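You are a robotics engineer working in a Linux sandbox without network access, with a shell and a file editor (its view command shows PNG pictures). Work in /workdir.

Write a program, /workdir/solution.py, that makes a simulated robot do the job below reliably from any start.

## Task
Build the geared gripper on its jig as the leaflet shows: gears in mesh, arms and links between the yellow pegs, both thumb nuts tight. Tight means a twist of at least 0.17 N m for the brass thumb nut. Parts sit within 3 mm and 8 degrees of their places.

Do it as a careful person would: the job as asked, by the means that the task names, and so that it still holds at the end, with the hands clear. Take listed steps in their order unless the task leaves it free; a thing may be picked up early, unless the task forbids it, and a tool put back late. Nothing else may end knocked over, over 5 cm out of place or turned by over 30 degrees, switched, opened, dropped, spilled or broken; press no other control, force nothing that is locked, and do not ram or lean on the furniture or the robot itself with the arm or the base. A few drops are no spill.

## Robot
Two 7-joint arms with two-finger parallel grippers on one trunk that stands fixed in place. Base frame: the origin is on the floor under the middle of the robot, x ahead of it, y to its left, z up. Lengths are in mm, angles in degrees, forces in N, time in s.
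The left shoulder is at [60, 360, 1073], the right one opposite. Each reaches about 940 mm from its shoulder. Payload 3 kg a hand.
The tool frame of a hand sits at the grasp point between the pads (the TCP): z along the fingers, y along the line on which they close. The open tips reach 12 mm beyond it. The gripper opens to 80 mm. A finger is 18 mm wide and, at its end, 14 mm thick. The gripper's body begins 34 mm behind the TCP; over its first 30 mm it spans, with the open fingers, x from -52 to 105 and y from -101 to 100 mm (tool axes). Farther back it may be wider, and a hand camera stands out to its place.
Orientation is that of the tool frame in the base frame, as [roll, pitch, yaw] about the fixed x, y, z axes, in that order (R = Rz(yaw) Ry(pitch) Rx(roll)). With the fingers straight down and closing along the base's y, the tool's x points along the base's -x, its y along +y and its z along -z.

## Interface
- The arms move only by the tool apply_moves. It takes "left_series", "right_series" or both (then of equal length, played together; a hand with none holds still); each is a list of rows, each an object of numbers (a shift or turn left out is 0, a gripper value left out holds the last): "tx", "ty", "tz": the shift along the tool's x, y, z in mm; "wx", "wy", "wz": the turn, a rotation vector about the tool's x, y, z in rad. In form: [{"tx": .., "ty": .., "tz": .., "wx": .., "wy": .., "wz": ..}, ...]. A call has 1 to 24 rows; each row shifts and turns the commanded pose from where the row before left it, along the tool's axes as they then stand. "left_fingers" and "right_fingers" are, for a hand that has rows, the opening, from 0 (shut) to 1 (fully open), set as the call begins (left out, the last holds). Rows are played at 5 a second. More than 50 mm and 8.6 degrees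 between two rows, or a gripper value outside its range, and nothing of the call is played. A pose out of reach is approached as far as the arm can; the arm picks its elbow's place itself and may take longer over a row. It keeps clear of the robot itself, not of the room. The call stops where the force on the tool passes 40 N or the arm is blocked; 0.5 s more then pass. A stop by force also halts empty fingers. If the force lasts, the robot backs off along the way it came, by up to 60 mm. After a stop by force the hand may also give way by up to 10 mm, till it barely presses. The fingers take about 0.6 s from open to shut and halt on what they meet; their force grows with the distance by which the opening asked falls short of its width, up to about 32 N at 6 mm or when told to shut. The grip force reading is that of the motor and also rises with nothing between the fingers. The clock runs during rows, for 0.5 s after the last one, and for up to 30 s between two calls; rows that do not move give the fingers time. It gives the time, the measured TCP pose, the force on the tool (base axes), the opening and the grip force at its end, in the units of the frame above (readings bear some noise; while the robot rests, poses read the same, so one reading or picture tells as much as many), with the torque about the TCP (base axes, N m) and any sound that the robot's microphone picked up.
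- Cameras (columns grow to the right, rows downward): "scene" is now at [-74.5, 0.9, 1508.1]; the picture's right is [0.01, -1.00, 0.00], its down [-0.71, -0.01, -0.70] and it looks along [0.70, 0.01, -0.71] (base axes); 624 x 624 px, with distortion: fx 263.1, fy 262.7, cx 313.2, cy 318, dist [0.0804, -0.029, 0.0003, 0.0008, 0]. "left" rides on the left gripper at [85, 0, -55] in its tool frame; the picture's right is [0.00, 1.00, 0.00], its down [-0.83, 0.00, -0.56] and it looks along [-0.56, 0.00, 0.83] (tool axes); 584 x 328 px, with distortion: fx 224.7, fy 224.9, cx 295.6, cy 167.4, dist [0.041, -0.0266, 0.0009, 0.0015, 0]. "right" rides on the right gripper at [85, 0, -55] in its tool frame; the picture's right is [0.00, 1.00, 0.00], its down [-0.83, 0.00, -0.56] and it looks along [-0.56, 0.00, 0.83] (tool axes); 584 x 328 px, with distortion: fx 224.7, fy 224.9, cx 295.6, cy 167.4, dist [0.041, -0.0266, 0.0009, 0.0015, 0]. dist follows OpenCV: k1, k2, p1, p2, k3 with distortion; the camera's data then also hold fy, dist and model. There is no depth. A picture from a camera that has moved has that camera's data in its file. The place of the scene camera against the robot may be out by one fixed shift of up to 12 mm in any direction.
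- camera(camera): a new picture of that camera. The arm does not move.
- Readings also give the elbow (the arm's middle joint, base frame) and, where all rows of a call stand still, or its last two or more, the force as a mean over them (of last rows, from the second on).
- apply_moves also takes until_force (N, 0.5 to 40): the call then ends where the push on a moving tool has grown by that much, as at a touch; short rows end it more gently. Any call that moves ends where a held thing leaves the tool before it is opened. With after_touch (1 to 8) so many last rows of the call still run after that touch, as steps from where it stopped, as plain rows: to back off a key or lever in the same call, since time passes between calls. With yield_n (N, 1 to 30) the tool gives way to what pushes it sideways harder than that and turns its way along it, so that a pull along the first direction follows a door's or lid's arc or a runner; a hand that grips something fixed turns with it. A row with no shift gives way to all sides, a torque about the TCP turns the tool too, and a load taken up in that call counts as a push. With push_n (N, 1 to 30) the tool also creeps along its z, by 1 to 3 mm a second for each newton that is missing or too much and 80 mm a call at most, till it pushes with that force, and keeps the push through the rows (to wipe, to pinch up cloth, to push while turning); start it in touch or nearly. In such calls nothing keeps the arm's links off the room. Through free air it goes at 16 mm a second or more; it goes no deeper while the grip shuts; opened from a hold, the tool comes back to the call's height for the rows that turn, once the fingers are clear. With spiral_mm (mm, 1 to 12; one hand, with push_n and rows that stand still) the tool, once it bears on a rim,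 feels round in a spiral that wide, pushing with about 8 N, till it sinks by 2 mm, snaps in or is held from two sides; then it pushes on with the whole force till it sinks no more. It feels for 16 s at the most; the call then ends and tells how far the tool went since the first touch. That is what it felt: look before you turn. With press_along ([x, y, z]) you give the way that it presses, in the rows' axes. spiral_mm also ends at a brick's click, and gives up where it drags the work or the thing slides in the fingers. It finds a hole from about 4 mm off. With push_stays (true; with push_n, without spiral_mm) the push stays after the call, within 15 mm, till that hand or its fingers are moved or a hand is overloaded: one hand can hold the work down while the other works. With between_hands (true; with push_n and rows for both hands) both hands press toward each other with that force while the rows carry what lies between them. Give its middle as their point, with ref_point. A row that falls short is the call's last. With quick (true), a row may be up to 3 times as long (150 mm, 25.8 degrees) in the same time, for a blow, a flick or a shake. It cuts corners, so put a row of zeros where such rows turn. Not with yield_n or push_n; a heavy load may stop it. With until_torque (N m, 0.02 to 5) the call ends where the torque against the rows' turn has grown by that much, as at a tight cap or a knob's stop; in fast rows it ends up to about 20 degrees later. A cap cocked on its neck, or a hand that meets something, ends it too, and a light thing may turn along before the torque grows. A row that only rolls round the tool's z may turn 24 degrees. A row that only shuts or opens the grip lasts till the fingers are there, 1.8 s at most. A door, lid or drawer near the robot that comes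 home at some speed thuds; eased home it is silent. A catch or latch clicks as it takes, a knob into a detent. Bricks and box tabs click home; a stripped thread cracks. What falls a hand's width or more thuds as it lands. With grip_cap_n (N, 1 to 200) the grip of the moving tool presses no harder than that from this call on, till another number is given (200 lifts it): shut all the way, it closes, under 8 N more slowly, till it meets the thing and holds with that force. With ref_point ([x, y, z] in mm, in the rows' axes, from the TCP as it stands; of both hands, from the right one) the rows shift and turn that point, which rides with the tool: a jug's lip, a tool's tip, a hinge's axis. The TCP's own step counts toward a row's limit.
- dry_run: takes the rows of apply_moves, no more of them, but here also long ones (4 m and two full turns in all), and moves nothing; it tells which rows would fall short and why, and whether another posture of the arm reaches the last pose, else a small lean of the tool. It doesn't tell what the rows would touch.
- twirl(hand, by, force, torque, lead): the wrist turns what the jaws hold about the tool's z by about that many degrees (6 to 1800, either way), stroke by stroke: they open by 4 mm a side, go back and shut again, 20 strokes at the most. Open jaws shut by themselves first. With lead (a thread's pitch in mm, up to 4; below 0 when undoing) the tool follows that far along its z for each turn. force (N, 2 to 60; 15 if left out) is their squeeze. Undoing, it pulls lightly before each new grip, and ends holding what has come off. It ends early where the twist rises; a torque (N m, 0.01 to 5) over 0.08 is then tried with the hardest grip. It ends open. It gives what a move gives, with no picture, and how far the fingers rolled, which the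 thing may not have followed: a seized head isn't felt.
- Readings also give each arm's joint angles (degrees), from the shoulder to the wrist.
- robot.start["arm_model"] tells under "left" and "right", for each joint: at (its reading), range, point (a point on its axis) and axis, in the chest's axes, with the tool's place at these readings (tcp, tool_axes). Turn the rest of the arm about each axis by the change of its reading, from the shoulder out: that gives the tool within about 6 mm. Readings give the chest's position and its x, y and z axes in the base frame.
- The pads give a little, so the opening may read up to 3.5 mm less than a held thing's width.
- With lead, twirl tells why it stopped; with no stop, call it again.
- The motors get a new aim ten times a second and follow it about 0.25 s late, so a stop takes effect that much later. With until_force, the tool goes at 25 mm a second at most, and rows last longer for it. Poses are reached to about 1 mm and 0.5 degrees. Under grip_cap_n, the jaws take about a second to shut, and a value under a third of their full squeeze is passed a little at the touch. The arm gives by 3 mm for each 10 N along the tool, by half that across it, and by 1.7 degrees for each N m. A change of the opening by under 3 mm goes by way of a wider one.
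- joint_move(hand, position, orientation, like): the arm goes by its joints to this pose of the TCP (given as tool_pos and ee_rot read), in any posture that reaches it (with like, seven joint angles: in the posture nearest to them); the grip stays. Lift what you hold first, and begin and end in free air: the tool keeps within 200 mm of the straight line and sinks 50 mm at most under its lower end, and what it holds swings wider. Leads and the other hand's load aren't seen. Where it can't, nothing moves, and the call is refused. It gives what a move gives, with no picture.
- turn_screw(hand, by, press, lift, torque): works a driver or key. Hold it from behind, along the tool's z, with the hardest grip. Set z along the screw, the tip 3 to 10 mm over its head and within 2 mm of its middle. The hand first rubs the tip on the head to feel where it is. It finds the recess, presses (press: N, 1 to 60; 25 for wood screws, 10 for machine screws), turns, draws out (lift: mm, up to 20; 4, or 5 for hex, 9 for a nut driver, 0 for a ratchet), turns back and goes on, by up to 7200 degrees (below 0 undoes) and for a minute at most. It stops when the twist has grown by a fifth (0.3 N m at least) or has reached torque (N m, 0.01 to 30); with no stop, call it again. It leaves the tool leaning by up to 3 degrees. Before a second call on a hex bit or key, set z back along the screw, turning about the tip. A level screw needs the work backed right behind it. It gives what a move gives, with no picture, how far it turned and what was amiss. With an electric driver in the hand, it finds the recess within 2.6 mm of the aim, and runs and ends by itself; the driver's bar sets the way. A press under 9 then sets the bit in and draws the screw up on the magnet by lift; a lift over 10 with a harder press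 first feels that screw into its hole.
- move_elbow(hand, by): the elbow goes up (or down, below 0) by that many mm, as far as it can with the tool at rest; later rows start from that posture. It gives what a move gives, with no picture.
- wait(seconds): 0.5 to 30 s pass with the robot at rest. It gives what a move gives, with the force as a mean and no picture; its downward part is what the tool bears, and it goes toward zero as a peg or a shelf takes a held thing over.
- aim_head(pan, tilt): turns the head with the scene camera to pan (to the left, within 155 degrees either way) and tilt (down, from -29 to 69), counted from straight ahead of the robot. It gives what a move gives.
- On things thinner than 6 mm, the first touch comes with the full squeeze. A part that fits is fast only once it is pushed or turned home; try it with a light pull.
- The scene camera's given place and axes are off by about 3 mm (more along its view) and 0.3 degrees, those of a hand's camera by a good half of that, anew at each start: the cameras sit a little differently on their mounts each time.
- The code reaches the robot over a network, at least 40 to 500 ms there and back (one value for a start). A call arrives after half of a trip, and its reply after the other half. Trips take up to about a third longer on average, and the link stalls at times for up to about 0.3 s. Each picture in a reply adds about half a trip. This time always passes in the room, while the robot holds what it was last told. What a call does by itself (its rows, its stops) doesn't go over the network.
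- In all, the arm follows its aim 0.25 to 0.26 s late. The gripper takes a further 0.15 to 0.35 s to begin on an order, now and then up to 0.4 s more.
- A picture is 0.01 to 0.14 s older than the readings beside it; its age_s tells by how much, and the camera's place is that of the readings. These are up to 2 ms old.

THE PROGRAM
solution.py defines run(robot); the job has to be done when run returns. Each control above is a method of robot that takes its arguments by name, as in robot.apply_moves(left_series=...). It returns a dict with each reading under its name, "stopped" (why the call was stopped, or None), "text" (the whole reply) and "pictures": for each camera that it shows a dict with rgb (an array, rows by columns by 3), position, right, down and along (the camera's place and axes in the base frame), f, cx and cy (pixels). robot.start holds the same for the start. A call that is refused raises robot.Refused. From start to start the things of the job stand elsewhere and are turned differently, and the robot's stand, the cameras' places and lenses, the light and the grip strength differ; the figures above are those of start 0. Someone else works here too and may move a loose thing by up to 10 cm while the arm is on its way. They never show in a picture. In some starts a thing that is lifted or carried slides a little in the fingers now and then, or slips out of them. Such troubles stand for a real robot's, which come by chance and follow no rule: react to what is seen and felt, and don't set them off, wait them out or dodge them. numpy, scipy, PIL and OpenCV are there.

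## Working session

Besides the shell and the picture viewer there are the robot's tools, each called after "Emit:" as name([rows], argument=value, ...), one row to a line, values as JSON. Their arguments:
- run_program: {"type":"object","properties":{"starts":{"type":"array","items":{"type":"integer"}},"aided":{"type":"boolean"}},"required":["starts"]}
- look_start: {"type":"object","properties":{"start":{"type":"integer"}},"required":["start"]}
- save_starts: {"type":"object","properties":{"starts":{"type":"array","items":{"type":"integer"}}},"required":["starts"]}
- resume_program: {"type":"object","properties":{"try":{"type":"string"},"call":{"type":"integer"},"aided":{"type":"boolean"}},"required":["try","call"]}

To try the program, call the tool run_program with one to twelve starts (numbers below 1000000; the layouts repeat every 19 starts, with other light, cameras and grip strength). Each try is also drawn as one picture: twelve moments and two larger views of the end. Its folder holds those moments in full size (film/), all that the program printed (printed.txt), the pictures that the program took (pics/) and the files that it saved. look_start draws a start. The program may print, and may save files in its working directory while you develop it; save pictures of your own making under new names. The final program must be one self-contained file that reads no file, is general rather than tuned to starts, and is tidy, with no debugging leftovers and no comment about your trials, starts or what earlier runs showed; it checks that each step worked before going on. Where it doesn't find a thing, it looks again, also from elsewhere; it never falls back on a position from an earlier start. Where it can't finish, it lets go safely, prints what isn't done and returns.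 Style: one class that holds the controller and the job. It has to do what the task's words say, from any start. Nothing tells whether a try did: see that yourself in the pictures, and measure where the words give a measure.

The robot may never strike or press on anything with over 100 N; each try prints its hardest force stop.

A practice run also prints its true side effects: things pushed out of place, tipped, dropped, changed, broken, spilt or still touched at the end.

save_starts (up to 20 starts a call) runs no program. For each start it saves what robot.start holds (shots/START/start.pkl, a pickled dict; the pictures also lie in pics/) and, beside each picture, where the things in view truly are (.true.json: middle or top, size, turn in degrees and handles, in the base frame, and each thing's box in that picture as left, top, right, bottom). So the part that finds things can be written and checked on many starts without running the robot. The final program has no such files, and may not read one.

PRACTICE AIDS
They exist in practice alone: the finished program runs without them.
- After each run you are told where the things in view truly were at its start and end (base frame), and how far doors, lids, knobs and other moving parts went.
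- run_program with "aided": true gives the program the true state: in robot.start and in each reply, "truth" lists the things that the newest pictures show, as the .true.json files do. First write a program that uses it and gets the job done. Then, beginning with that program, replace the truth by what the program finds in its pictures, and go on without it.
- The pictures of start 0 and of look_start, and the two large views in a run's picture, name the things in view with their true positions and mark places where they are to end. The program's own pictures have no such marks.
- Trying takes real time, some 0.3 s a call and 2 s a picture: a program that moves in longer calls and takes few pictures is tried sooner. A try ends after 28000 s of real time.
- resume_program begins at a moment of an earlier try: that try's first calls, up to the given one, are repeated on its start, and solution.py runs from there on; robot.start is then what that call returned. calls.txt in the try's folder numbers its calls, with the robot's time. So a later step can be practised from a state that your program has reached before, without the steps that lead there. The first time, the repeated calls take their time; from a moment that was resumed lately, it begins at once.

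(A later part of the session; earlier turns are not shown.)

```bash
cd /workdir && cat src/b_vision.py
```

```text
# ---------------------------------------------------------------- vision

# Logarithms of red over green and of blue over green.
HUES = {"table": (-0.67, 0.22), "blue": (-0.75, 0.75), "neutral": (0.0, 0.03), "green": (-0.24, -0.62),
        "brass": (0.25, -1.0), "pink": (0.49, 0.13), "red": (0.92, 0.22)}
# Logarithm of the brightness over that of the table.
SHADES = {"black": (-9, 0.25), "grey": (-0.35, 0.6), "white": (0.5, 9)}
# What falls off across the upper edge of a thing of this colour; across the whole outline of a black one.
CONTRASTS = {"green": lambda r, g, b: g, "white": lambda r, g, b: g, "brass": lambda r, g, b: r,
             "pink": lambda r, g, b: 0.6 * r + 0.4 * b, "red": lambda r, g, b: r - g,
             "black": lambda *rgb: -np.ptp(rgb, axis=0)}
FLAT = 30, 30, 0, 30, 0, 0
# The share of its edges that must be found for a thing to count as seen.
SURE = {"jig": 0.5, "gear arm": 0.65, "link": 0.7, "pinion": 0.42, "left jaw": 0.6, "right jaw": 0.6,
        "cover": 0.65, "nut": 0.6}


def camera_pose(picture):
    pose = frame(*picture["position"])
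    pose[:3, :3] = Rotation.from_matrix(np.transpose([picture[axis] for axis in ("right", "down", "along")])).as_matrix()
    return pose


def make_view(picture, pose, occluders=()):
    """A picture, taken by a camera at pose, with a mask for each colour."""
    rgb = picture["rgb"].astype(np.float32)
    log = np.log(cv2.GaussianBlur(rgb, (0, 0), 0.8) + 1)
    hue = np.argmin([np.hypot(log[..., 0] - log[..., 1] - red, log[..., 2] - log[..., 1] - blue)
                     for red, blue in HUES.values()], axis=0)
    masks = {name: hue == number for number, name in enumerate(HUES)}
    shade = log[..., 1] - np.median(log[..., 1][masks["table"]] if masks["table"].any() else log[..., 1])
    masks.update({name: masks["neutral"] & (low < shade) & (shade < high) for name, (low, high) in SHADES.items()})
    masks["blackish"] = grown(masks["black"], 2)
    masks["lit table"] = masks["table"] & (np.abs(shade) < 0.55)
    return Record(rgb=rgb, pose=pose, occluders=list(occluders), masks=masks, dist=picture["dist"],
                  focal=np.array([picture["f"], picture["fy"]]), centre=np.array([picture["cx"], picture["cy"]]))


def project(view, points):
    local = (points - view.pose[:3, 3]) @ view.pose[:3, :3]
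    depth = np.maximum(local[..., 2:], norm(local[..., :2], axis=-1, keepdims=True) / 20 + 1e-6)
    x, y = np.moveaxis(local[..., :2] / depth, -1, 0)
    k1, k2, p1, p2, _ = view.dist
    square = np.minimum(x * x + y * y, 3.0)
    radial = 1 + k1 * square + k2 * square ** 2
    lens = [x * radial + 2 * p1 * x * y + p2 * (square + 2 * x * x),
            y * radial + 2 * p2 * x * y + p1 * (square + 2 * y * y)]
    return np.stack(lens, -1) * view.focal + view.centre


def sample(image, pixels, outside=0.0, method=cv2.INTER_LINEAR):
    where = np.asarray(pixels, np.float32).reshape(len(pixels), -1, 2)
    values = cv2.remap(image.astype(np.float32, copy=False), where, None, method, borderValue=outside)
    return values.reshape(pixels.shape[:-1])


def paint(things, to_pixels, size, value):
    """Draws things slice by slice from below; value(thing, prism, height) gives each slice's shade."""
    slices = []
    for item in things:
        for solid in item.shape:
            points = moved(item.pose, solid.slices)
            pixels = np.round(8 * to_pixels(points)).astype(np.int32)
            slices += [(height, item, solid, rings) for height, rings in zip(points[..., 2].max(1), pixels)]
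    image = np.zeros(size, np.float32)
    for height, item, solid, rings in sorted(slices, key=lambda entry: entry[0]):
        polygons = [rings[start:end] for start, end in zip(solid.ends, solid.ends[1:])]
        cv2.fillPoly(image, polygons, float(value(item, solid, height)), shift=3)
    return image


def outline_mask(view, things):
    return paint(things, lambda points: project(view, points), view.rgb.shape[:2], lambda *_: 1) > 0


def trace(view, things, others, span):
    """Finds the edges of things within span pixels of where they are expected.

    Gives the edge points, their places and normals in the picture, and how many should have shown.
    """
    colours = list(CONTRASTS)
    own = {id(item) for item in things}

    def label(item, solid, _):
        return (colours + ["steel", solid.colour]).index(solid.colour) + 1 + 10 * (id(item) in own)

    labels = paint(things + list(others) + view.occluders, lambda p: project(view, p), view.rgb.shape[:2], label)
    steps = np.arange(-span - 2, span + 2.1, 0.5)
    found, expected = [(np.zeros((0, 3)), np.zeros((0, 2)), np.zeros((0, 2)))], 0
    for item, solid in [(item, solid) for item in things for solid in item.shape if solid.colour in colours]:
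        eye = moved(inv(item.pose), view.pose[:3, 3])
        near, far = (solid.high, solid.low) if eye[2] > solid.low else (solid.low, solid.high)
        side_shows = np.sum((eye[:2] - solid.points) * solid.normals[:, :2], 1) > 0
        local = at_height(solid.points, np.where(side_shows & (solid.colour == "black"), far, near))
        points = moved(item.pose, local)
        pixels = project(view, points)
        along = project(view, moved(item.pose, local + 0.2 * np.cross((0, 0, 1), solid.normals))) - pixels
        along /= norm(along, axis=1, keepdims=True) + 1e-9
        out = along[:, ::-1] * (1, -1)
        out *= np.sign(np.sum(out * (project(view, moved(item.pose, local + 0.2 * solid.normals)) - pixels), 1))[:, None]
        number = colours.index(solid.colour) + 1
        inside = sample(labels, pixels - 1.5 * out, -1, cv2.INTER_NEAREST)
        beyond = sample(labels, pixels + 2.0 * out, -1, cv2.INTER_NEAREST)
        if solid.colour == "black":
            open_edge = (beyond % 10 < number)
        else:
            open_edge = (solid.inner | side_shows | (beyond % 10 != number)) & (beyond % 10 != len(colours) + 1)
        shows = (inside == number + 10) & (beyond >= 0) & open_edge
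        expected += shows.sum()
        lines = pixels[:, None] + steps[:, None] * out[:, None]
        contrast = CONTRASTS[solid.colour](*cv2.split(view.rgb))
        profile = np.mean([sample(contrast, lines + k * along[:, None]) for k in (-0.7, 0, 0.7)], 0)
        fall = -2 * ndimage.gaussian_filter1d(profile, 1.4, axis=1, order=1)
        mask = view.masks[{"white": "neutral", "black": "blackish"}.get(solid.colour, solid.colour)]
        coloured = sample(mask, lines - 2.0 * out[:, None]) > 0.3
        peak = (fall >= np.roll(fall, 1, 1)) & (fall >= np.roll(fall, -1, 1)) & (np.abs(steps) <= span)
        strength = fall * (peak & coloured) / (1 + (steps / span) ** 2)
        best, rows = np.clip(strength.argmax(1), 1, len(steps) - 2), np.arange(len(pixels))
        before, top, after = (fall[rows, best + k] for k in (-1, 0, 1))
        offset = steps[best] + 0.25 * (before - after) / np.minimum(before - 2 * top + after, -1e-6)
        good = shows & (strength[rows, best] > 2.0)
        found.append((points[good], (pixels + offset[:, None] * out)[good], out[good]))
    return (*map(np.vstack, zip(*found)), expected)


def edge_errors(view, edges, change=np.eye(4)):
    points, pixels, normals, _ = edges
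    return np.sum((project(view, moved(change, points)) - pixels) * normals, 1)


def fit(views, things, others=(), freedom=FLAT, pivot=None, spans=(5, 3, 2)):
    """Moves things as one body onto their edges in the views.

    freedom tells how far they may be off about the pivot: x, y, z, yaw, pitch, roll.
    Gives the first thing's pose and the share of the expected edges that were found there.
    """
    pivot = things[0].pose if pivot is None else pivot
    free = np.flatnonzero(freedom)

    def change(values):
        return pivot @ frame(*np.eye(6)[:, free] @ values) @ inv(pivot)

    values = np.zeros(len(free))
    for span in spans:
        current = change(values)
        edges = [trace(view, carried(things, current @ things[0].pose), others, span) for view in views]

        def errors(trial):
            step = change(trial) @ inv(current)
            return np.concatenate([edge_errors(view, found, step) for view, found in zip(views, edges)])

        values = solve(errors, values, np.array(freedom)[free], span / 5)
    expected = sum(found[3] for found in edges)
    return change(values) @ things[0].pose, np.sum(np.abs(errors(values)) < 0.8) / max(expected, 25)


def search(view, things, height, centre, radius, period=360, count=3, cell=3.0):
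    """Likely poses, with scores, of the body that things make up, lying level with its middle near the centre."""
    anchor = frame(*moved(inv(things[0].pose), middle(things[0]))[:2])
    colours = list({solid.colour for item in things for solid in item.shape} & set(view.masks))
    eye, centre, reach = view.pose[:3, 3], np.array(centre[:2]), int(radius / cell)
    half = int((norm(np.ptp(corners(things[0])[:, :2], axis=0)) / 2 + 40) / cell)
    axis = cell * np.arange(-half - reach, half + reach + 1)
    ground = np.stack(np.meshgrid(centre[0] + axis, centre[1] + axis), -1)
    pixels, hidden = project(view, at_height(ground, height)), outline_mask(view, view.occluders)
    seen = [sample(np.where(hidden, 0.3, view.masks[colour]), pixels, 0.3) for colour in colours]

    def to_cells(points):
        on_ground = eye[:2] + (points[..., :2] - eye[:2]) * (height - eye[2]) / (points[..., 2:] - eye[2])
        return 2 * ((on_ground - centre) / cell + half) + 0.5

    turns, scores = np.arange(0, period, 5.0), []
    for turn in turns:
        plan = paint(carried(things, frame(*centre, height, turn) @ inv(anchor)), to_cells, (4 * half + 2,) * 2,
                     lambda _, solid, __: (colours + [solid.colour]).index(solid.colour) + 1)
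        score = 0
        for number, image in enumerate(seen, 1):
            face = plan == number
            border = grown(face, 5) & ~face & (plan <= len(colours))
            weights = 4 * (face - border * face.sum() / max(border.sum(), 1)) / np.sum(plan > 0)
            weights = cv2.resize(weights.astype(np.float32), None, fx=0.5, fy=0.5, interpolation=cv2.INTER_AREA)
            score = score + cv2.matchTemplate(image, weights, cv2.TM_CCORR)
        scores.append(score)
    scores, poses = np.array(scores), []
    for _ in range(min(count, len(turns))):
        turn, row, column = np.unravel_index(scores.argmax(), scores.shape)
        poses.append((frame(*ground[row + half, column + half], height, turns[turn]) @ inv(anchor), scores.max()))
        scores[np.abs(wrap(turns - turns[turn], period)) < period / 10] = -1
    return poses


def ground_point(view, pixel, height):
    ray = cv2.undistortPoints(np.array([[(pixel - view.centre) / view.focal]]), np.eye(3), np.array(view.dist))
    ray = view.pose[:3, :3] @ [*ray.ravel(), 1]
    return view.pose[:3, 3] + ray * (height - view.pose[2, 3]) / min(ray[2], -0.01)


def grown(mask, pixels):
    return cv2.dilate(mask.astype(np.uint8), np.ones((2 * pixels + 1,) * 2, np.uint8)) > 0


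def patches(mask):
    """The connected patches of a mask, largest first, each with its middle pixel."""
    mask = cv2.morphologyEx(mask.astype(np.uint8), cv2.MORPH_OPEN, np.ones((3, 3), np.uint8))
    _, labels, stats, middles = cv2.connectedComponentsWithStats(mask)
    return [(labels == number, middles[number]) for number in np.argsort(-stats[1:, 4])[:12] + 1
            if stats[number, 4] >= 40]


def in_sight(view, item, others=()):
    """The share of a thing that the view shows, and how much of that has the thing's colour."""
    plain = Record(**{**vars(view), "centre": view.centre + 150})
    whole = paint([item], lambda points: project(plain, points), np.add(view.rgb.shape[:2], 300), lambda *_: 1)
    shown = paint([item, *others, *view.occluders], lambda points: project(view, points), view.rgb.shape[:2],
                  lambda owner, *_: owner is item) > 0
    colours = {solid.colour for solid in item.shape} & set(view.masks)
    coloured = np.any([view.masks[name] for name in colours | ({"grey"} if "white" in colours else set())], 0)
    return np.array([shown.sum() / max(whole.sum(), 1), coloured[shown].sum() / max(shown.sum(), 1)])


def misfit(view, item, region):
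    """How much of the colour spread in a region of the picture the faces of a thing leave unexplained."""
    def face(_, solid, height):
        top = height > moved(item.pose, at_height(solid.outline, solid.high))[:, 2].max() - 0.01
        return 1 + 2 * [other.colour for other in item.shape].index(solid.colour) + top

    faces = paint([item], lambda points: project(view, points), region.shape, face)[region]
    colours = view.rgb[region]
    spread = sum(colours[faces == number].var(0).sum() * np.mean(faces == number) for number in np.unique(faces))
    return spread / colours.var(0).sum()


def recognise(view, patch, centre, kinds, height, others):
    """The part that best explains a patch of colour, or None."""
    tries = []
    for kind in kinds:
        for pose, score in search(view, [thing(kind, frame())], height, centre, 33, SYMMETRY.get(kind, 360)):
            for other in [frame(), *LOOKALIKES.get(kind, [])] if score > 0.4 else []:
                found, quality = fit([view], [thing(kind, pose @ other)], others, spans=(7, 4, 2, 2))
                if quality > SURE[kind]:
                    tries.append(thing(kind, found))
    region = grown(patch | outline_mask(view, tries), 2) & ~outline_mask(view, others + view.occluders)
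    best = min(tries, key=lambda item: misfit(view, item, region), default=None)
    return best if best and np.all(in_sight(view, best, others) > (0.75, 0.45)) else None


def detect(view, kinds, height, others):
    """The parts of these kinds that lie level on the table, besides the things that are known."""
    found = []
    for colour in dict.fromkeys(SHAPES[kind][0].colour for kind in kinds):
        explained = grown(outline_mask(view, others + found + view.occluders), 2)
        for patch, pixel in patches(view.masks[colour] & ~explained):
            centre = ground_point(view, pixel, height + THICKNESS / 2)
            distance = norm(centre - view.pose[:3, 3])
            area = patch.sum() * (distance / view.focal[0]) ** 2
            around = grown(patch, 8) & ~grown(patch, 4) & ~explained
            if distance < 420 and area < 20000 and view.masks["table"][around].sum() > 0.5 * around.sum():
                alike = [kind for kind in kinds if SHAPES[kind][0].colour == colour and area > 0.4 * footprint(kind)]
                item = recognise(view, patch, centre, alike, height, others + found)
                found += [item] if item else []
    return found


def spot_jig(view):
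    """The jig, found by its red plate, whose size in the picture also tells its height; or None."""
    plate = cv2.contourArea(SHAPES["jig"][1].outline.astype(np.float32))
    for patch, _ in patches(view.masks["red"])[:4]:
        rim = cv2.convexHull(cv2.findNonZero(patch.astype(np.uint8)))[:, 0].astype(float)
        below = np.array([ground_point(view, pixel, view.pose[2, 3] - 100)[:2] for pixel in rim], np.float32)
        height = view.pose[2, 3] - 100 * np.sqrt(plate / max(cv2.contourArea(below), 1))
        if not 80 < view.pose[2, 3] - height < 500:
            continue
        centre = ground_point(view, rim.mean(0), height)
        for guess, score in search(view, [thing("jig", frame())], height, centre, 60, count=1):
            pose, quality = fit([view], [thing("jig", guess)], (), (30, 30, 30, 30, 0, 0), spans=(6, 4, 2))
            if score > 0.35 and quality > 0.7:
                return thing("jig", pose)
    return None


def adjust_camera(views, guesses, jig):
    """The correction of the camera's pose that makes views of the jig agree.

    Sets the views right, and also gives the jig's pose and the share of its edges that fit.
    """
    reported, values = [view.pose for view in views], np.zeros(9)

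    def jig_pose(trial):
        return jig @ frame(*trial[6:8], 0, trial[8])

    def errors(trial):
        for view, pose in zip(views, reported):
            view.pose = pose @ frame(*trial[:6])
        return np.concatenate([edge_errors(view, found, jig_pose(trial) @ inv(guess))
                               for view, found, guess in zip(views, edges, guesses)])

    for tolerance in (5, 0.4, 0.4):
        edges = [trace(view, [thing("jig", guess)], (), 2) for view, guess in zip(views, guesses)]
        values = solve(errors, values, (10, 10, 10, 1, 1, 1, 30, 30, 30), tolerance)
        quality = np.sum(np.abs(errors(values)) < 0.8) / sum(found[3] for found in edges)
        guesses = [jig_pose(values)] * len(views)
    return frame(*values[:6]), jig_pose(values), quality
```

```bash
cd /workdir && cat src/c_space.py
```

```text
# ---------------------------------------------------------------- room for the hands

SIDES = {"left": 1, "right": -1}
# The widest opening; how far the fingertips, and the part of the pads that grips, are beyond the TCP.
OPEN, TIP, PAD = 80.0, 12.0, 8.0
TOOL = np.diag([-1.0, 1, -1, 1])
CAMERA = frame(-85, 0, 55, yaw=90, roll=145.79)
# Boxes round the gripper's body, its camera and the wrist: x, y and z ranges in the hand's frame.
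BODY = [(-20, 20, -101, 101, 34, 50), (-31, 31, -101, 101, 50, 105), (20, 52, -18, 18, 42, 80),
        (-110, -20, -22, 22, 48, 80), (-45, 45, -45, 45, 105, 170)]
# From roomy to tight: the gap between an open finger and the part, the margin round the hand, the cost.
ROOM = (6.0, 4.0, 0), (4.0, 2.5, 1), (3.0, 1.2, 3), (2.0, 0.5, 7)
# Where a hand looks over its side of the table: ahead of the jig, aside of it, above the table, turned outward.
LOOKOUTS = (-90, 110, 170, 0), (20, 130, 170, 0), (20, 270, 170, 0), (-90, 270, 170, 0), (-40, 470, 280, -30)
CELL, UNSEEN, LEAFLET_LEAN = 4, 200.0, 0.3


def shoulder(hand):
    return np.array([60.0, 360.0 * SIDES[hand], 1073.0])


def bearing(hand, pose):
    x, y, _ = pose[:3, 3] - shoulder(hand)
    return np.degrees(np.arctan2(y, x))


def swing(hand, pose):
    """How far the last joint is from the middle of its range."""
    return wrap(heading(pose) - bearing(hand, pose) + 45 * SIDES[hand])


def in_reach(hand, pose):
    to_shoulder = shoulder(hand) - moved(pose, (0, 0, 207))
    along = to_shoulder @ pose[:3, 2]
    return np.hypot(along, norm(to_shoulder - along * pose[:3, 2]) - 88) < 712 and abs(swing(hand, pose)) < 152


def drawn_in(hand, pose):
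    """The pose, drawn toward the shoulder until it is well within reach."""
    offset = pose[:2, 3] - shoulder(hand)[:2]
    return frame(*offset * min(0, 780 / norm(offset) - 1)) @ pose


def way(hand, start, end, pace, turn=8.0):
    """Poses from start to end, at most pace and turn apart, turning the way that the wrist can."""
    ends = np.array([[*pose[:3, 3], swing(hand, pose) + bearing(hand, pose) - 45 * SIDES[hand],
                      *Rotation.from_matrix(pose[:3, :3]).as_euler("xyz", degrees=True)[1::-1]]
                     for pose in (start, end)])
    change = ends[1] - ends[0]
    steps = int(np.ceil(max(norm(change[:3]) / pace, norm(change[3:]) / turn, 1)))
    return [frame(*values) for values in np.linspace(*ends, steps + 1)]


def row(start, end):
    step = TOOL @ inv(start) @ end @ TOOL
    values = *step[:3, 3], *Rotation.from_matrix(step[:3, :3]).as_rotvec()
    return dict(zip(("tx", "ty", "tz", "wx", "wy", "wz"), map(float, values)))


def skin(limits, margin, below, spacing):
    """Points on the bottom and the sides of a box that is grown by the margins."""
    x0, x1, y0, y1, z0, z1 = limits
    ranges = (x0 - margin, x1 + margin), (y0 - margin, y1 + margin), (z0 - below, z1)
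    grid = np.stack(np.meshgrid(*[np.linspace(a, b, int((b - a) / spacing) + 2) for a, b in ranges], indexing="ij"), -1)
    return np.vstack([face.reshape(-1, 3) for face in (grid[0], grid[-1], grid[:, 0], grid[:, -1], grid[:, :, 0])])


@lru_cache(maxsize=256)
def hand_points(width, opening, margin):
    """The skin of a hand whose fingers sweep from the opening to the width."""
    points = [skin(limits, margin + 2, 3, 9) for limits in BODY]
    for outer, low, high in FINGER:
        side = skin((-9, 9, width / 2 + margin, opening / 2 + outer, low, high), margin, 0.7, 3 if low < 0 else 6)
        points += [side, side * (1, -1, 1)]
    return np.vstack(points).astype(np.float32)


def clearance(relief, points):
    """How far the lowest of the points is above the relief."""
    columns, rows = np.rint(points[:, :2] - relief.origin).astype(int).T
    heights = relief.heights[rows.clip(0, relief.heights.shape[0] - 1), columns.clip(0, relief.heights.shape[1] - 1)]
    return np.min(points[:, 2] - heights)


def stance(relief, hand, pose, grasp, most_lift=0.0, rooms=ROOM):
    """The cheapest way to open the hand at a pose, or up to most_lift above it; None if there is no room."""
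    best = None
    for gap, margin, cost in rooms if in_reach(hand, pose) else ():
        if best is None or cost < best.cost:
            opening = min(grasp.span + 2 * gap, OPEN)
            lift = max(0.0, -clearance(relief, moved(pose, hand_points(grasp.width, opening, margin))))
            if lift <= most_lift and (best is None or cost + lift < best.cost):
                best = Record(cost=cost + lift, pose=raised(pose, lift), lift=lift, opening=opening)
    return best


def make_chart(jig):
    """A map of how high things may stand above the table; it starts out unseen."""
    x, y, z = jig.pose[:3, 3]
    ground = np.stack(np.meshgrid(x + np.arange(-340, 340, CELL), y + np.arange(-640, 640, CELL)), -1)
    return Record(ground=ground, table=z - JIG_HEIGHT, jig=moved(jig.pose, (125, 0, 0)),
                  heights=np.full(ground.shape[:2], UNSEEN), covered=np.zeros(ground.shape[:2], bool))


def cells(chart, points):
    return (points[..., :2] - chart.ground[0, 0]) / CELL


def carve(chart, view, known):
    """Lowers the chart wherever the view looks through to the table, and notes what known things cover."""
    hidden = grown(outline_mask(view, view.occluders), 4)
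    table = (~grown(~view.masks["lit table"], 1) & ~hidden).astype(np.uint8)
    _, labels, stats, _ = cv2.connectedComponentsWithStats(table)
    if not table.any() or stats[1:, 4].max() < 8000:
        return
    table = labels == stats[1:, 4].argmax() + 1
    covered = grown(outline_mask(view, known), 6) & ~hidden
    beside = grown(paint(known, lambda points: cells(chart, points), chart.heights.shape, lambda *_: 1), 4)
    chart.covered |= beside & (sample(covered, project(view, at_height(chart.ground, chart.table))) > 0.5)
    for height in (0, 5, *range(10, int(UNSEEN), 10)):
        pixels = project(view, at_height(chart.ground, chart.table + height))
        clear = sample(table | (covered & (height >= 40)), pixels) > 0.9
        chart.heights[clear & (chart.heights > height)] = height


def make_relief(chart, things):
    """The chart at 1 mm, with the air before the table, the leaning leaflet and the known things."""
    heights, (x, y) = chart.heights.copy(), np.moveaxis(chart.ground, -1, 0)
    bare = heights == 0
    if bare.any():
        top = cv2.fillConvexPoly(np.zeros(bare.shape, np.uint8), cv2.convexHull(np.argwhere(bare)[:, ::-1].astype(np.int32)), 1)
        heights[(top > 0) & chart.covered] = 0
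        fronts = np.where(bare, x, np.inf).min(1, keepdims=True)
        front = np.median(fronts[np.isfinite(fronts)])
        heights[x < np.where(fronts < front + 50, fronts, front - 60)] = 0
    blocked = np.cumsum((heights > 20) & (x > chart.jig[0] - 20), 1) > 0
    feet = np.where(bare & ~blocked, x, chart.jig[0]).max(1)
    aside = y[:, 0] - chart.jig[1]
    foot = np.percentile(feet[np.abs(aside) < 180], 70)
    heights = cv2.dilate(heights, np.ones((3, 3)))
    for side in (side * aside for side in (1, -1)):
        edge = side[(feet > foot + 30) & (side > 150)].min(initial=250)
        behind = ((0 <= side) & (side < edge + CELL))[:, None] & (x >= foot - 2 * CELL)
        heights[behind] = np.maximum(x[behind] - foot + CELL, 0) / LEAFLET_LEAN
    heights = cv2.resize(heights + chart.table, None, fx=CELL, fy=CELL, interpolation=cv2.INTER_NEAREST)
    origin = chart.ground[0, 0] - (CELL - 1) / 2
    tops = paint(things, lambda points: points[..., :2] - origin, heights.shape, lambda _, __, height: height)
    return Record(origin=origin, heights=np.maximum(heights, tops))


def elbow_room(chart, relief, height):
    """A function that tells how far points are from anything higher than this, or zero if off the table."""
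    low = relief.heights[::CELL, ::CELL] < chart.table + height
    room = ndimage.distance_transform_edt(low) * CELL * ~grown((chart.heights > 0) & ~chart.covered, 3)
    return lambda points: sample(room, cells(chart, points), 0, cv2.INTER_NEAREST)


def grasp_at(pose, width, cost=0.0, shift=0.0, roll=0.0, spare=0.0):
    """A hand's pose in the frame of the part that it holds.

    The open hand may stand shifted or rolled against that, and shove or tip the part as it shuts.
    It may also stand higher by what there is to spare.
    """
    return Record(pose=pose, width=width, cost=cost, spare=spare, span=width + 2 * abs(shift) + abs(roll) / 4,
                  skew=frame(0, shift, -PAD, roll=roll) @ frame(z=PAD))


def hand_at(x, y, tips, yaw, pitch):
    return frame(x, y, tips + 6 * abs(np.sin(np.radians(pitch))), yaw, pitch) @ frame(z=TIP)


def grasps(x, y, yaws, width, cost=0.0, tips=2.5, pitches=(0, -10, 10, -20, 20)):
    """The grasps on one place of a part that are fit for mounting it; the first heading is the better one."""
    return [grasp_at(hand_at(x, y, tips, yaw, pitch), width, cost + 2 * number + abs(pitch) / 3)
            for number, yaw in enumerate(yaws) for pitch in pitches]


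def jaw_grasps(side):
    slant = -JAW_SLANT * side
    return sum([grasps(*polar(along, slant), (slant, slant + 180), 15.2, cost)
                for along, cost in ((17.75, 0), (9, 2), (27, 2))], [])


GRASPS = {
    "gear arm": grasps(33, 0, [0], 13.2) + grasps(42, 0, [0], 13.2, 2),
    "link": grasps(41, 0, [0], 13.4) + grasps(44, 0, [0], 13.4, 1),
    "pinion": grasps(0, 0, [22.5], 11.1, tips=13),
    "left jaw": jaw_grasps(1),
    "right jaw": jaw_grasps(-1),
    "cover": sum([grasps(x, 0, (0, 180), 59.2, cost) for x, cost in ((-10, 0), (5, 1), (-22, 2))], []),
    "nut": grasps(0, 0, [0], 25.0, tips=7.5, pitches=[0]),
}


def jaw_pinches(side):
    slant = -JAW_SLANT * side
    return [(*polar(along, slant), [slant], 15.2, 2.5, 4, 0) for along in (3, 18, 32)] \
        + [(72, -27.7 * side, [0], 13.0, 10, 16, 0), (72, -27.7 * side, [90], 21.8, 10, 16, 0)]


# Where a part can be pinched just to fetch it: place, headings, width, lowest and highest fingertips, cost.
BY_PIN = ARM, 0, range(0, 180, 15), 5.2, 10, 14, 6
PINCHES = {
    "gear arm": [(33, 0, [0], 13.2, 2.5, 4, 0), (42, 0, [0], 13.2, 2.5, 4, 0),
                 (0, 0, [-37.5, -7.5, 22.5], 45.0, 2.5, 4, 0), BY_PIN],
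    "link": [(along, 0, [0], 13.4, 2.5, 4, 0) for along in (3, 22, 41)] + [BY_PIN],
    "pinion": [(0, 0, [7.5, 22.5, 37.5], 11.5, 11, 20, 0)],
    "left jaw": jaw_pinches(1),
    "right jaw": jaw_pinches(-1),
    "cover": [(x, 0, [0], 59.2, 2.5, 4, 0) for x in (-36, -18, 0, 18, 34)],
    "nut": [(0, 0, [0], 25.0, 2.5, 11, 0)],
}


@lru_cache(maxsize=None)
def pinches(kind):
    """All the grasps that serve to fetch a part from a tight spot, cheapest first."""
    found = []
    for x, y, yaws, width, low, high, cost in PINCHES[kind]:
        shifts = np.array([0, -0.5, 0.5, -1, 1]) * ((OPEN - width) / 2 - 4)
        for yaw, pitch, roll, shift in product(yaws, range(-45, 46, 15), range(-15, 16, 5), shifts):
            slope = abs(np.sin(np.radians(roll)))
            tips = low + (width / 2 + 6) * slope
            spare = high - tips - (width / 2 + abs(shift)) * slope
            for flip in (0, 180)[:1 if kind in SYMMETRY else 2] if spare >= 0 and roll * shift <= 0 else ():
                found.append(grasp_at(hand_at(x, y, tips, yaw + flip, pitch), width,
                                      cost + abs(pitch) / 4 + abs(roll) / 2 + abs(shift) / 4, shift, roll, spare))
    return sorted(found, key=lambda grasp: grasp.cost)


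# Where a fingertip can press on a part to draw it along: place, height, and how far beside that it may be.
PRESSES = {"gear arm": (5, 0, 8, (0, 12)), "link": (20, 0, 8, (0, 6)), "pinion": (0, 0, 8, (15,)),
           "left jaw": (34, -11, 8, (0, 6)), "right jaw": (34, 11, 8, (0, 6)), "cover": (0, 0, 8, (0, 20)),
           "nut": (0, 0, 15, (0, 7, 11))}


@lru_cache(maxsize=None)
def presses(kind):
    """Poses of the wide open hand that have one fingertip on the part, cheapest first."""
    x, y, top, asides = PRESSES[kind]
    found = []
    for yaw, pitch, roll, aside, side in product(np.arange(0, SYMMETRY.get(kind, 360), 7.5), range(-30, 31, 15),
                                                 (0, 5)[:1 + (top > 10)], asides, (1, -1)):
        fingertip = hand_at(x, y, top - 1, yaw, pitch) @ frame(-5 * np.sign(pitch), side * aside, -TIP, roll=-side * roll)
        found.append(grasp_at(fingertip @ frame(0, side * (OPEN + FINGER[0][0]) / 2, TIP), OPEN,
                              (abs(pitch) + roll + aside) / 4))
    return sorted(found, key=lambda grasp: grasp.cost)


def alike(kind, pose):
    """The poses in which a part is the same as in this one."""
    return [pose @ frame(yaw=turn) for turn in range(0, 360, SYMMETRY.get(kind, 360))]


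def best_stance(relief, hand, kind, pose, grasp, most_lift=0.0):
    """The cheapest stance for a grasp on a part at this pose, with the wrist not far from its middle."""
    options = [stance(relief, hand, twin @ grasp.pose @ grasp.skew, grasp, most_lift + grasp.spare)
               for twin in alike(kind, pose)]
    return min(filter(None, options), default=None,
               key=lambda option: option.cost + abs(wrap(heading(option.pose) - bearing(hand, option.pose))) / 100)


def holds(relief, kind, pose, grasps, most_lift=0.0):
    """The cheapest ways to have a hand on a part at this pose, cheapest first."""
    found = []
    for grasp, hand in product(grasps, SIDES):
        if len(found) >= 8 and grasp.cost > min(hold.cost for hold in found) + 12:
            continue
        option = best_stance(relief, hand, kind, pose, grasp, most_lift)
        if option:
            found.append(Record(hand=hand, grasp=grasp, stance=option, cost=option.cost + grasp.cost))
    return sorted(found, key=lambda hold: hold.cost)
```

```bash
cd /workdir && sed -n 1,330p src/d_job.py
```

```text
# ---------------------------------------------------------------- the job


def seat(kind, place, z=0.0, yaw=0.0, entry=18.3, wiggle=0.6):
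    """A part's place in the jig's frame; entry is how far above it the part first meets a pin."""
    return Record(kind=kind, pose=frame(*place, z, yaw), entry=entry, wiggle=wiggle)


# In the order of the leaflet.
SEATS = {
    "left gear arm": seat("gear arm", GEAR_PIN, yaw=ARM_ANGLE),
    "right gear arm": seat("gear arm", np.multiply(GEAR_PIN, (1, -1)), yaw=-ARM_ANGLE, wiggle=1.5),
    "pinion": seat("pinion", PINION_PIN, entry=14, wiggle=3),
    "left link": seat("link", LINK_PIN, yaw=ARM_ANGLE),
    "right link": seat("link", np.multiply(LINK_PIN, (1, -1)), yaw=-ARM_ANGLE),
    "left jaw": seat("left jaw", polar(ARM, ARM_ANGLE) + GEAR_PIN, THICKNESS, entry=12),
    "right jaw": seat("right jaw", (polar(ARM, ARM_ANGLE) + GEAR_PIN) * (1, -1), THICKNESS, entry=12),
    "cover": seat("cover", (0, 0), COVER_SEAT, entry=17.7),
    "front nut": seat("nut", STUDS[0], COVER_SEAT + THICKNESS, entry=9.2),
    "rear nut": seat("nut", STUDS[1], COVER_SEAT + THICKNESS, entry=9.2),
}
HOVER, MOST_DROP, DRAG_COST = 55.0, 3.6, 9.0
TIGHT, PITCH, THREAD = 0.26, 1.0, 6.2
# Where a part is tried that does not slip over its pins: shift, its direction, and share of the wiggle.
PROBES = [(0, 0, 0)] * 2 + [(0.6, 150 * k, (1, 0, -1)[k % 3]) for k in range(6)] \
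    + [(1.1, 30 + 150 * k, (0, 1, -1)[k % 3]) for k in range(7)]
# A held part may sink, or pivot about the pads.
SLIDE, PADS = (0, 0, 5, 0, 15, 0), frame(z=-PAD)


class Builder:
    """Works with one hand at a time while the other is parked. A setback raises RuntimeError."""

    def __init__(self, robot):
        self.robot, self.state = robot, robot.start
        self.hand = "right"
        self.correction = {hand: np.eye(4) for hand in SIDES}
        self.bias = {hand: (camera_pose(robot.start["pictures"][hand]) @ inv(CAMERA))[:3, 3] - self.read("tool_pos", hand)
                     for hand in SIDES}
        self.aim, self.readings = self.pose(), 1
        self.jig = self.chart = self.held = None
        self.loose, self.mounted, self.turns, self.done = [], {}, {}, []

    # ------------------------------------------------------------ moving

    def read(self, name, hand=None):
        return np.array(self.state[f"{hand or self.hand}_{name}"], float)

    def pose(self):
        return frame(*self.read("tool_pos") + self.bias[self.hand], *self.read("ee_rot")[::-1]) @ TOOL

    def play(self, rows, opening=None, **options):
        """Plays rows; tells whether they ran to their end."""
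        if opening is not None:
            options[self.hand + "_fingers"] = min(opening / OPEN, 1.0)
        for first in range(0, len(rows), 24):
            self.state = self.robot.apply_moves(**{self.hand + "_series": rows[first:first + 24]}, **options)
            if self.held and self.read("gripper_width") < self.held.width - 4:
                kind, self.held, self.aim = self.held.kind, None, self.pose()
                raise RuntimeError(f"the {kind} slipped out of the fingers")
            if self.state["stopped"]:
                return False
        return True

    def follow(self, poses, rest=0, **options):
        """Moves through poses. The joints stick, so after short moves the aim is known as a mean of readings."""
        ended = self.play([row(start, end) for start, end in zip(poses, poses[1:])] + [{}] * rest, **options)
        reached = self.pose()
        asked = poses[-1] if ended else min(poses, key=lambda pose: norm((pose - reached)[:3, 3]))
        steady = (ended or "until_force" in options) and near(poses[0], asked, 25, 5) and near(asked, reached, 3, 2)
        self.readings = min(self.readings + 1, 8) if steady else 1
        self.aim = between(asked, reached, 1 / self.readings)
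        return ended

    def go(self, target, rest=0, **options):
        """Moves straight through free air."""
        for _ in range(3):
            if not self.follow(way(self.hand, self.aim, target, 25 if self.held else 45), rest, **options):
                self.play([{}])
                raise RuntimeError(f"the {self.hand} hand was stopped: {self.state['stopped']}")
            if near(self.pose(), target, 5, 3):
                return
        raise RuntimeError(f"the {self.hand} hand falls short of {target[:3, 3].round()}")

    def travel(self, target, **options):
        """Goes up, across by the shortest way that is clear, and down."""
        start, relief = self.pose(), self.relief()
        lowest = max(start[2, 3], target[2, 3], self.chart.table + 65)
        detours = sorted(product((0, 20, 50, 100, 170), (0, 40, 80, 130)), key=sum)
        for margin, (lift, back) in [*product((5.0, 0.5), detours), (None, (max(0, self.chart.table + 240 - lowest), 80))]:
            ends = [raised(pose, lowest + lift - pose[2, 3]) for pose in (start, target)]
            route = [ends[0], frame(-back) @ ends[0], frame(-back) @ ends[1], ends[1]]
            if margin is None or self.is_clear(relief, route, margin):
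                break
        for stop, following in zip(route, [*route[1:], target]):
            if not near(stop, self.pose(), 3, 2) and not near(stop, following, 3, 2):
                self.go(stop)
        self.go(target, rest=2, **options)

    def is_clear(self, relief, route, margin):
        points = hand_points(0, round(float(self.read("gripper_width"))), margin)
        load = corners(thing(self.held.kind, self.held.offset)) if self.held else np.zeros((1, 3))
        return all(clearance(relief, moved(pose, points)) > margin and clearance(relief, moved(pose, load)) > margin
                   for start, end in zip(route, route[1:]) for pose in way(self.hand, start, end, 12))

    def lower(self, target, pace, force):
        """Moves gently, until it meets this force; tells whether it got there."""
        return self.follow(way(self.hand, self.aim, target, pace), until_force=force)

    def settle(self, target, pace):
        """Comes down on the target in stages, which steady the aim."""
        start = self.aim
        return all(self.lower(between(start, target, share), pace, 6) for share in (0.4, 0.7, 0.88, 1))

    def release(self, opening):
        self.held = None
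        self.play([{}], opening=opening)

    def park(self):
        rest = frame(420, 470 * SIDES[self.hand], max(1000, self.chart.table + 260 if self.chart else 0))
        (self.travel if self.chart else self.go)(rest, opening=OPEN)
        self.state = self.robot.move_elbow(hand=self.hand, by=150)

    def use(self, hand):
        if hand != self.hand:
            self.park()
            self.hand = hand
            self.aim, self.readings = self.pose(), 1

    # ------------------------------------------------------------ seeing

    def assembly(self, without=None):
        return [self.jig] + [thing(SEATS[name].kind, self.jig.pose @ pose)
                             for name, pose in self.mounted.items() if name != without]

    def relief(self, without=()):
        return make_relief(self.chart, self.assembly() + [part for part in self.loose if id(part) not in map(id, without)])

    def look(self):
        picture = self.robot.camera(camera=self.hand)["pictures"][self.hand]
        camera = camera_pose(picture)
        hand = camera @ inv(CAMERA)
        view = make_view(picture, camera @ self.correction[self.hand],
                         [Record(shape=fingers(self.read("gripper_width")), pose=hand)])
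        view.hand = hand
        return view

    def load(self, view):
        return [thing(self.held.kind, view.hand @ self.held.offset)] if self.held else []

    def find_jig(self):
        start = self.pose()
        for y in (None, 0, -200, 200, 400):
            if y is not None:
                self.go(frame(560, y, start[2, 3]), rest=2)
            self.jig = spot_jig(self.look())
            if self.jig:
                return
        raise RuntimeError("the jig is not to be seen")

    def locate_jig(self, view, freedom=FLAT, without=None):
        """Follows the jig, which is not fixed to the table; a part that is not yet seated is left out."""
        things, others = self.assembly(without), self.load(view)
        if without:
            others += [thing(SEATS[without].kind, raised(self.seat(without), lift)) for lift in (0, 3, 6)]
        pose, quality = fit([view], things, others, freedom)
        if quality < SURE["jig"]:
            guesses = search(view, things, self.jig.pose[2, 3], middle(self.jig), 120)
            pose, quality = max((fit([view], carried(things, guess), others, freedom, spans=(9, 5, 3, 2))
                                 for guess, _ in guesses), key=lambda result: result[1])
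        if quality < SURE["jig"]:
            raise RuntimeError("the jig is not where it was")
        self.jig = thing("jig", pose)

    def station(self, turn, height, back):
        """A pose from which the hand's camera looks at the jig."""
        facing = bearing(self.hand, self.jig.pose) + turn
        return drawn_in(self.hand, frame(*self.jig.pose[:2, 3], self.jig.pose[2, 3] + height, facing) @ frame(-back))

    def feel_height(self):
        """Touches a bare spot of the jig's plate with the shut fingers."""
        for height in (130, 90):
            self.go(drawn_in(self.hand, raised(self.jig.pose, height)), rest=2)
            self.locate_jig(self.look(), (30, 30, 30, 30, 0, 0))
        spot = self.jig.pose @ frame(-20, 48 * SIDES[self.hand], TIP + 35)
        self.go(spot, opening=0)
        if self.lower(raised(spot, -60), 2, 3):
            raise RuntimeError("the fingers do not meet the jig")
        self.jig.pose[2, 3] = self.pose()[2, 3] - TIP
        self.go(raised(self.aim, 70))
        self.chart = make_chart(self.jig)

    def calibrate(self):
        """Finds how the hand's camera sits on its mount, from several views of the jig."""
        x, y, z = self.jig.pose[:3, 3]
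        stations = [self.station(*where) for where in ((0, 150, 30), (-55, 92, 10), (0, 62, 0), (55, 92, 10))]
        views, poses = [], []
        for station in stations + [frame(x - 55, y + 110 * SIDES[self.hand], z + 150)]:
            self.go(drawn_in(self.hand, station), rest=2, opening=OPEN)
            views.append(self.look())
            self.locate_jig(views[-1], (30, 30, 10, 30, 0, 0))
            poses.append(self.jig.pose.copy())
            self.jig.pose[2, 3] = z
        self.correction[self.hand], self.jig.pose, quality = adjust_camera(views, poses, self.jig.pose)
        if quality < 0.6:
            self.correction[self.hand] = np.eye(4)
            raise RuntimeError("the views of the jig do not agree")
        for view in views:
            carve(self.chart, view, [self.jig])

    def scan(self, anew=None):
        """Brings the list of loose parts and the chart up to date with what the hand sees."""
        view = self.look()
        if in_sight(view, self.jig)[0] > 0.6 and fit([view], self.assembly(), self.load(view), spans=[3])[1] < 0.3:
            self.locate_jig(view)
        view.occluders += self.load(view)
        fixed, known, doubtful = self.assembly(), [], []
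        for part in self.loose:
            others = fixed + [other for other in self.loose if other is not part]
            shown, coloured = in_sight(view, part, others)
            part.fresh = False
            if shown < 0.75 and part is not anew or norm(middle(part) - view.pose[:3, 3]) > 380:
                known.append(part)
                continue
            pose, quality = fit([view], [part], others)
            if quality > SURE[part.kind] and part is not anew:
                part.pose = pose
                known.append(part)
            elif coloured > 0.45 and part is not anew:
                doubtful.append(part)
        found = detect(view, PARTS, self.chart.table, fixed + known)
        for part in found:
            part.fresh = norm(middle(part) - view.pose[:3, 3]) < 230
        self.loose = known + found + [part for part in doubtful
                                      if all(norm(middle(part) - middle(new)) > 25 for new in found)]
        carve(self.chart, view, fixed + self.loose)

    def survey(self, wanted=None, turn=0):
        """Looks over the hand's side of the table, until a part of the wanted kind is known."""
        side, (x, y, _) = SIDES[self.hand], middle(self.jig)
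        for ahead, aside, height, yaw in LOOKOUTS:
            if any(part.kind == wanted for part in self.loose):
                return
            self.travel(drawn_in(self.hand, frame(x + ahead, y + side * aside, self.chart.table + height,
                                                  side * yaw + turn)), opening=OPEN)
            self.scan()

    def seek(self, kind):
        for turn in (0, 35, -35):
            for hand in sorted(SIDES, key=lambda other: other != self.hand):
                if not any(part.kind == kind for part in self.loose):
                    self.use(hand)
                    self.survey(kind, turn)
        if not any(part.kind == kind for part in self.loose):
            raise RuntimeError(f"no {kind} is to be seen")

    # ------------------------------------------------------------ planning

    def seat(self, name):
        """Where a part is to go, as its mounted neighbours lie."""
        pose, mounted = SEATS[name].pose, self.mounted
        if name == "right gear arm":
            pose = pose @ frame(yaw=np.clip(ARM_ANGLE - heading(mounted["left gear arm"]), -0.7, 0.7))
        elif name == "pinion":
            pose = pose @ frame(yaw=-1.5 * (heading(mounted["right gear arm"]) + ARM_ANGLE))
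        elif name.endswith("link"):
            pose = frame(*pose[:3, 3], heading(mounted[name.replace("link", "gear arm")]))
        elif name.endswith("jaw"):
            side = name.split()[0]
            first, second = (complex(*moved(mounted[f"{side} {part}"], (ARM, 0, 0))[:2]) for part in ("gear arm", "link"))
            span = complex(JAW_SPAN[0], JAW_SPAN[1] * SIDES[side])
            centre = (first + second) / 2
            pose = (frame(centre.real, centre.imag, THICKNESS, np.angle((second - first) / span, deg=True))
                    @ frame(-span.real / 2, -span.imag / 2))
        return self.jig.pose @ pose

    def takes(self, part, grasps, without=()):
        """The ways to take a part from where it lies, cheapest first."""
        found = holds(self.relief([part, *without]), part.kind, part.pose, grasps)
        for take in found:
            take.part, take.onward, take.drag = part, None, None
            away = norm((take.stance.pose - self.pose())[:2, 3]) / 100 \
                + abs(wrap(heading(take.stance.pose) - heading(self.pose()))) / 30
            take.cost += 1.5 if take.hand != self.hand else min(away, 1.0)
        return sorted(found, key=lambda take: take.cost)

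    def fetches(self, part, without=()):
        """The ways to get a part away from where it lies: by a pinch, else by drawing it along."""
        found = self.takes(part, pinches(part.kind), without)
        for take in found:
            take.grasp = grasp_at(raised(take.grasp.pose, take.stance.lift), take.grasp.width)
        if all(take.cost > DRAG_COST for take in found):
            for take in self.takes(part, presses(part.kind), without)[:4]:
                take.cost, take.drag = take.cost + DRAG_COST, self.way_out(take, without)
                found += [take] * (take.drag is not None)
        return sorted(found, key=lambda take: take.cost)

    def way_out(self, take, without):
        """The shift that best draws a part into the open under a fingertip, or None."""
        part, relief = take.part, self.relief([take.part, *without])
        room, hand = elbow_room(self.chart, relief, 45), moved(take.stance.pose, hand_points(OPEN, OPEN, 0.5))
        best, most = None, room(middle(part)[None])[0] + 15
        for direction in range(0, 360, 15):
            for distance in range(5, 111, 5):
                step = frame(*polar(distance, direction))
                if clearance(relief, moved(step, np.vstack([hand, corners(part) + (0, 0, 1)]))) < 0:
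                    break
                gain = min(room(moved(step, [middle(part)]))[0], 110) - distance / 20
                if gain > most and room(moved(step, corners(part))).all():
                    best, most = step, gain
        return best

    def plan(self, name):
        """The part to take next and how; one that can't go straight to its seat is first laid elsewhere."""
        kind = SEATS[name].kind
        self.seek(kind)
        parts = [part for part in self.loose if part.kind == kind]
        mounts = holds(self.relief(), kind, self.seat(name), GRASPS[kind], MOST_DROP)
        if not mounts:
            raise RuntimeError(f"no hand has room to mount the {name}")
        direct = [(take.cost + mount.stance.cost, take) for part in parts
                  for take, mount in product(self.takes(part, GRASPS[kind]), mounts)
                  if take.hand == mount.hand and take.grasp is mount.grasp]
        if direct:
            return min(direct, key=lambda option: option[0])[1]
        takes = sorted((take for part in parts for take in self.fetches(part)), key=lambda take: take.cost)
        for take in takes[:8]:
            take.onward = mounts[:8]
            if take.drag is not None or self.free_spot(take.part, take.hand, take.grasp, take.onward):
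                return take
```

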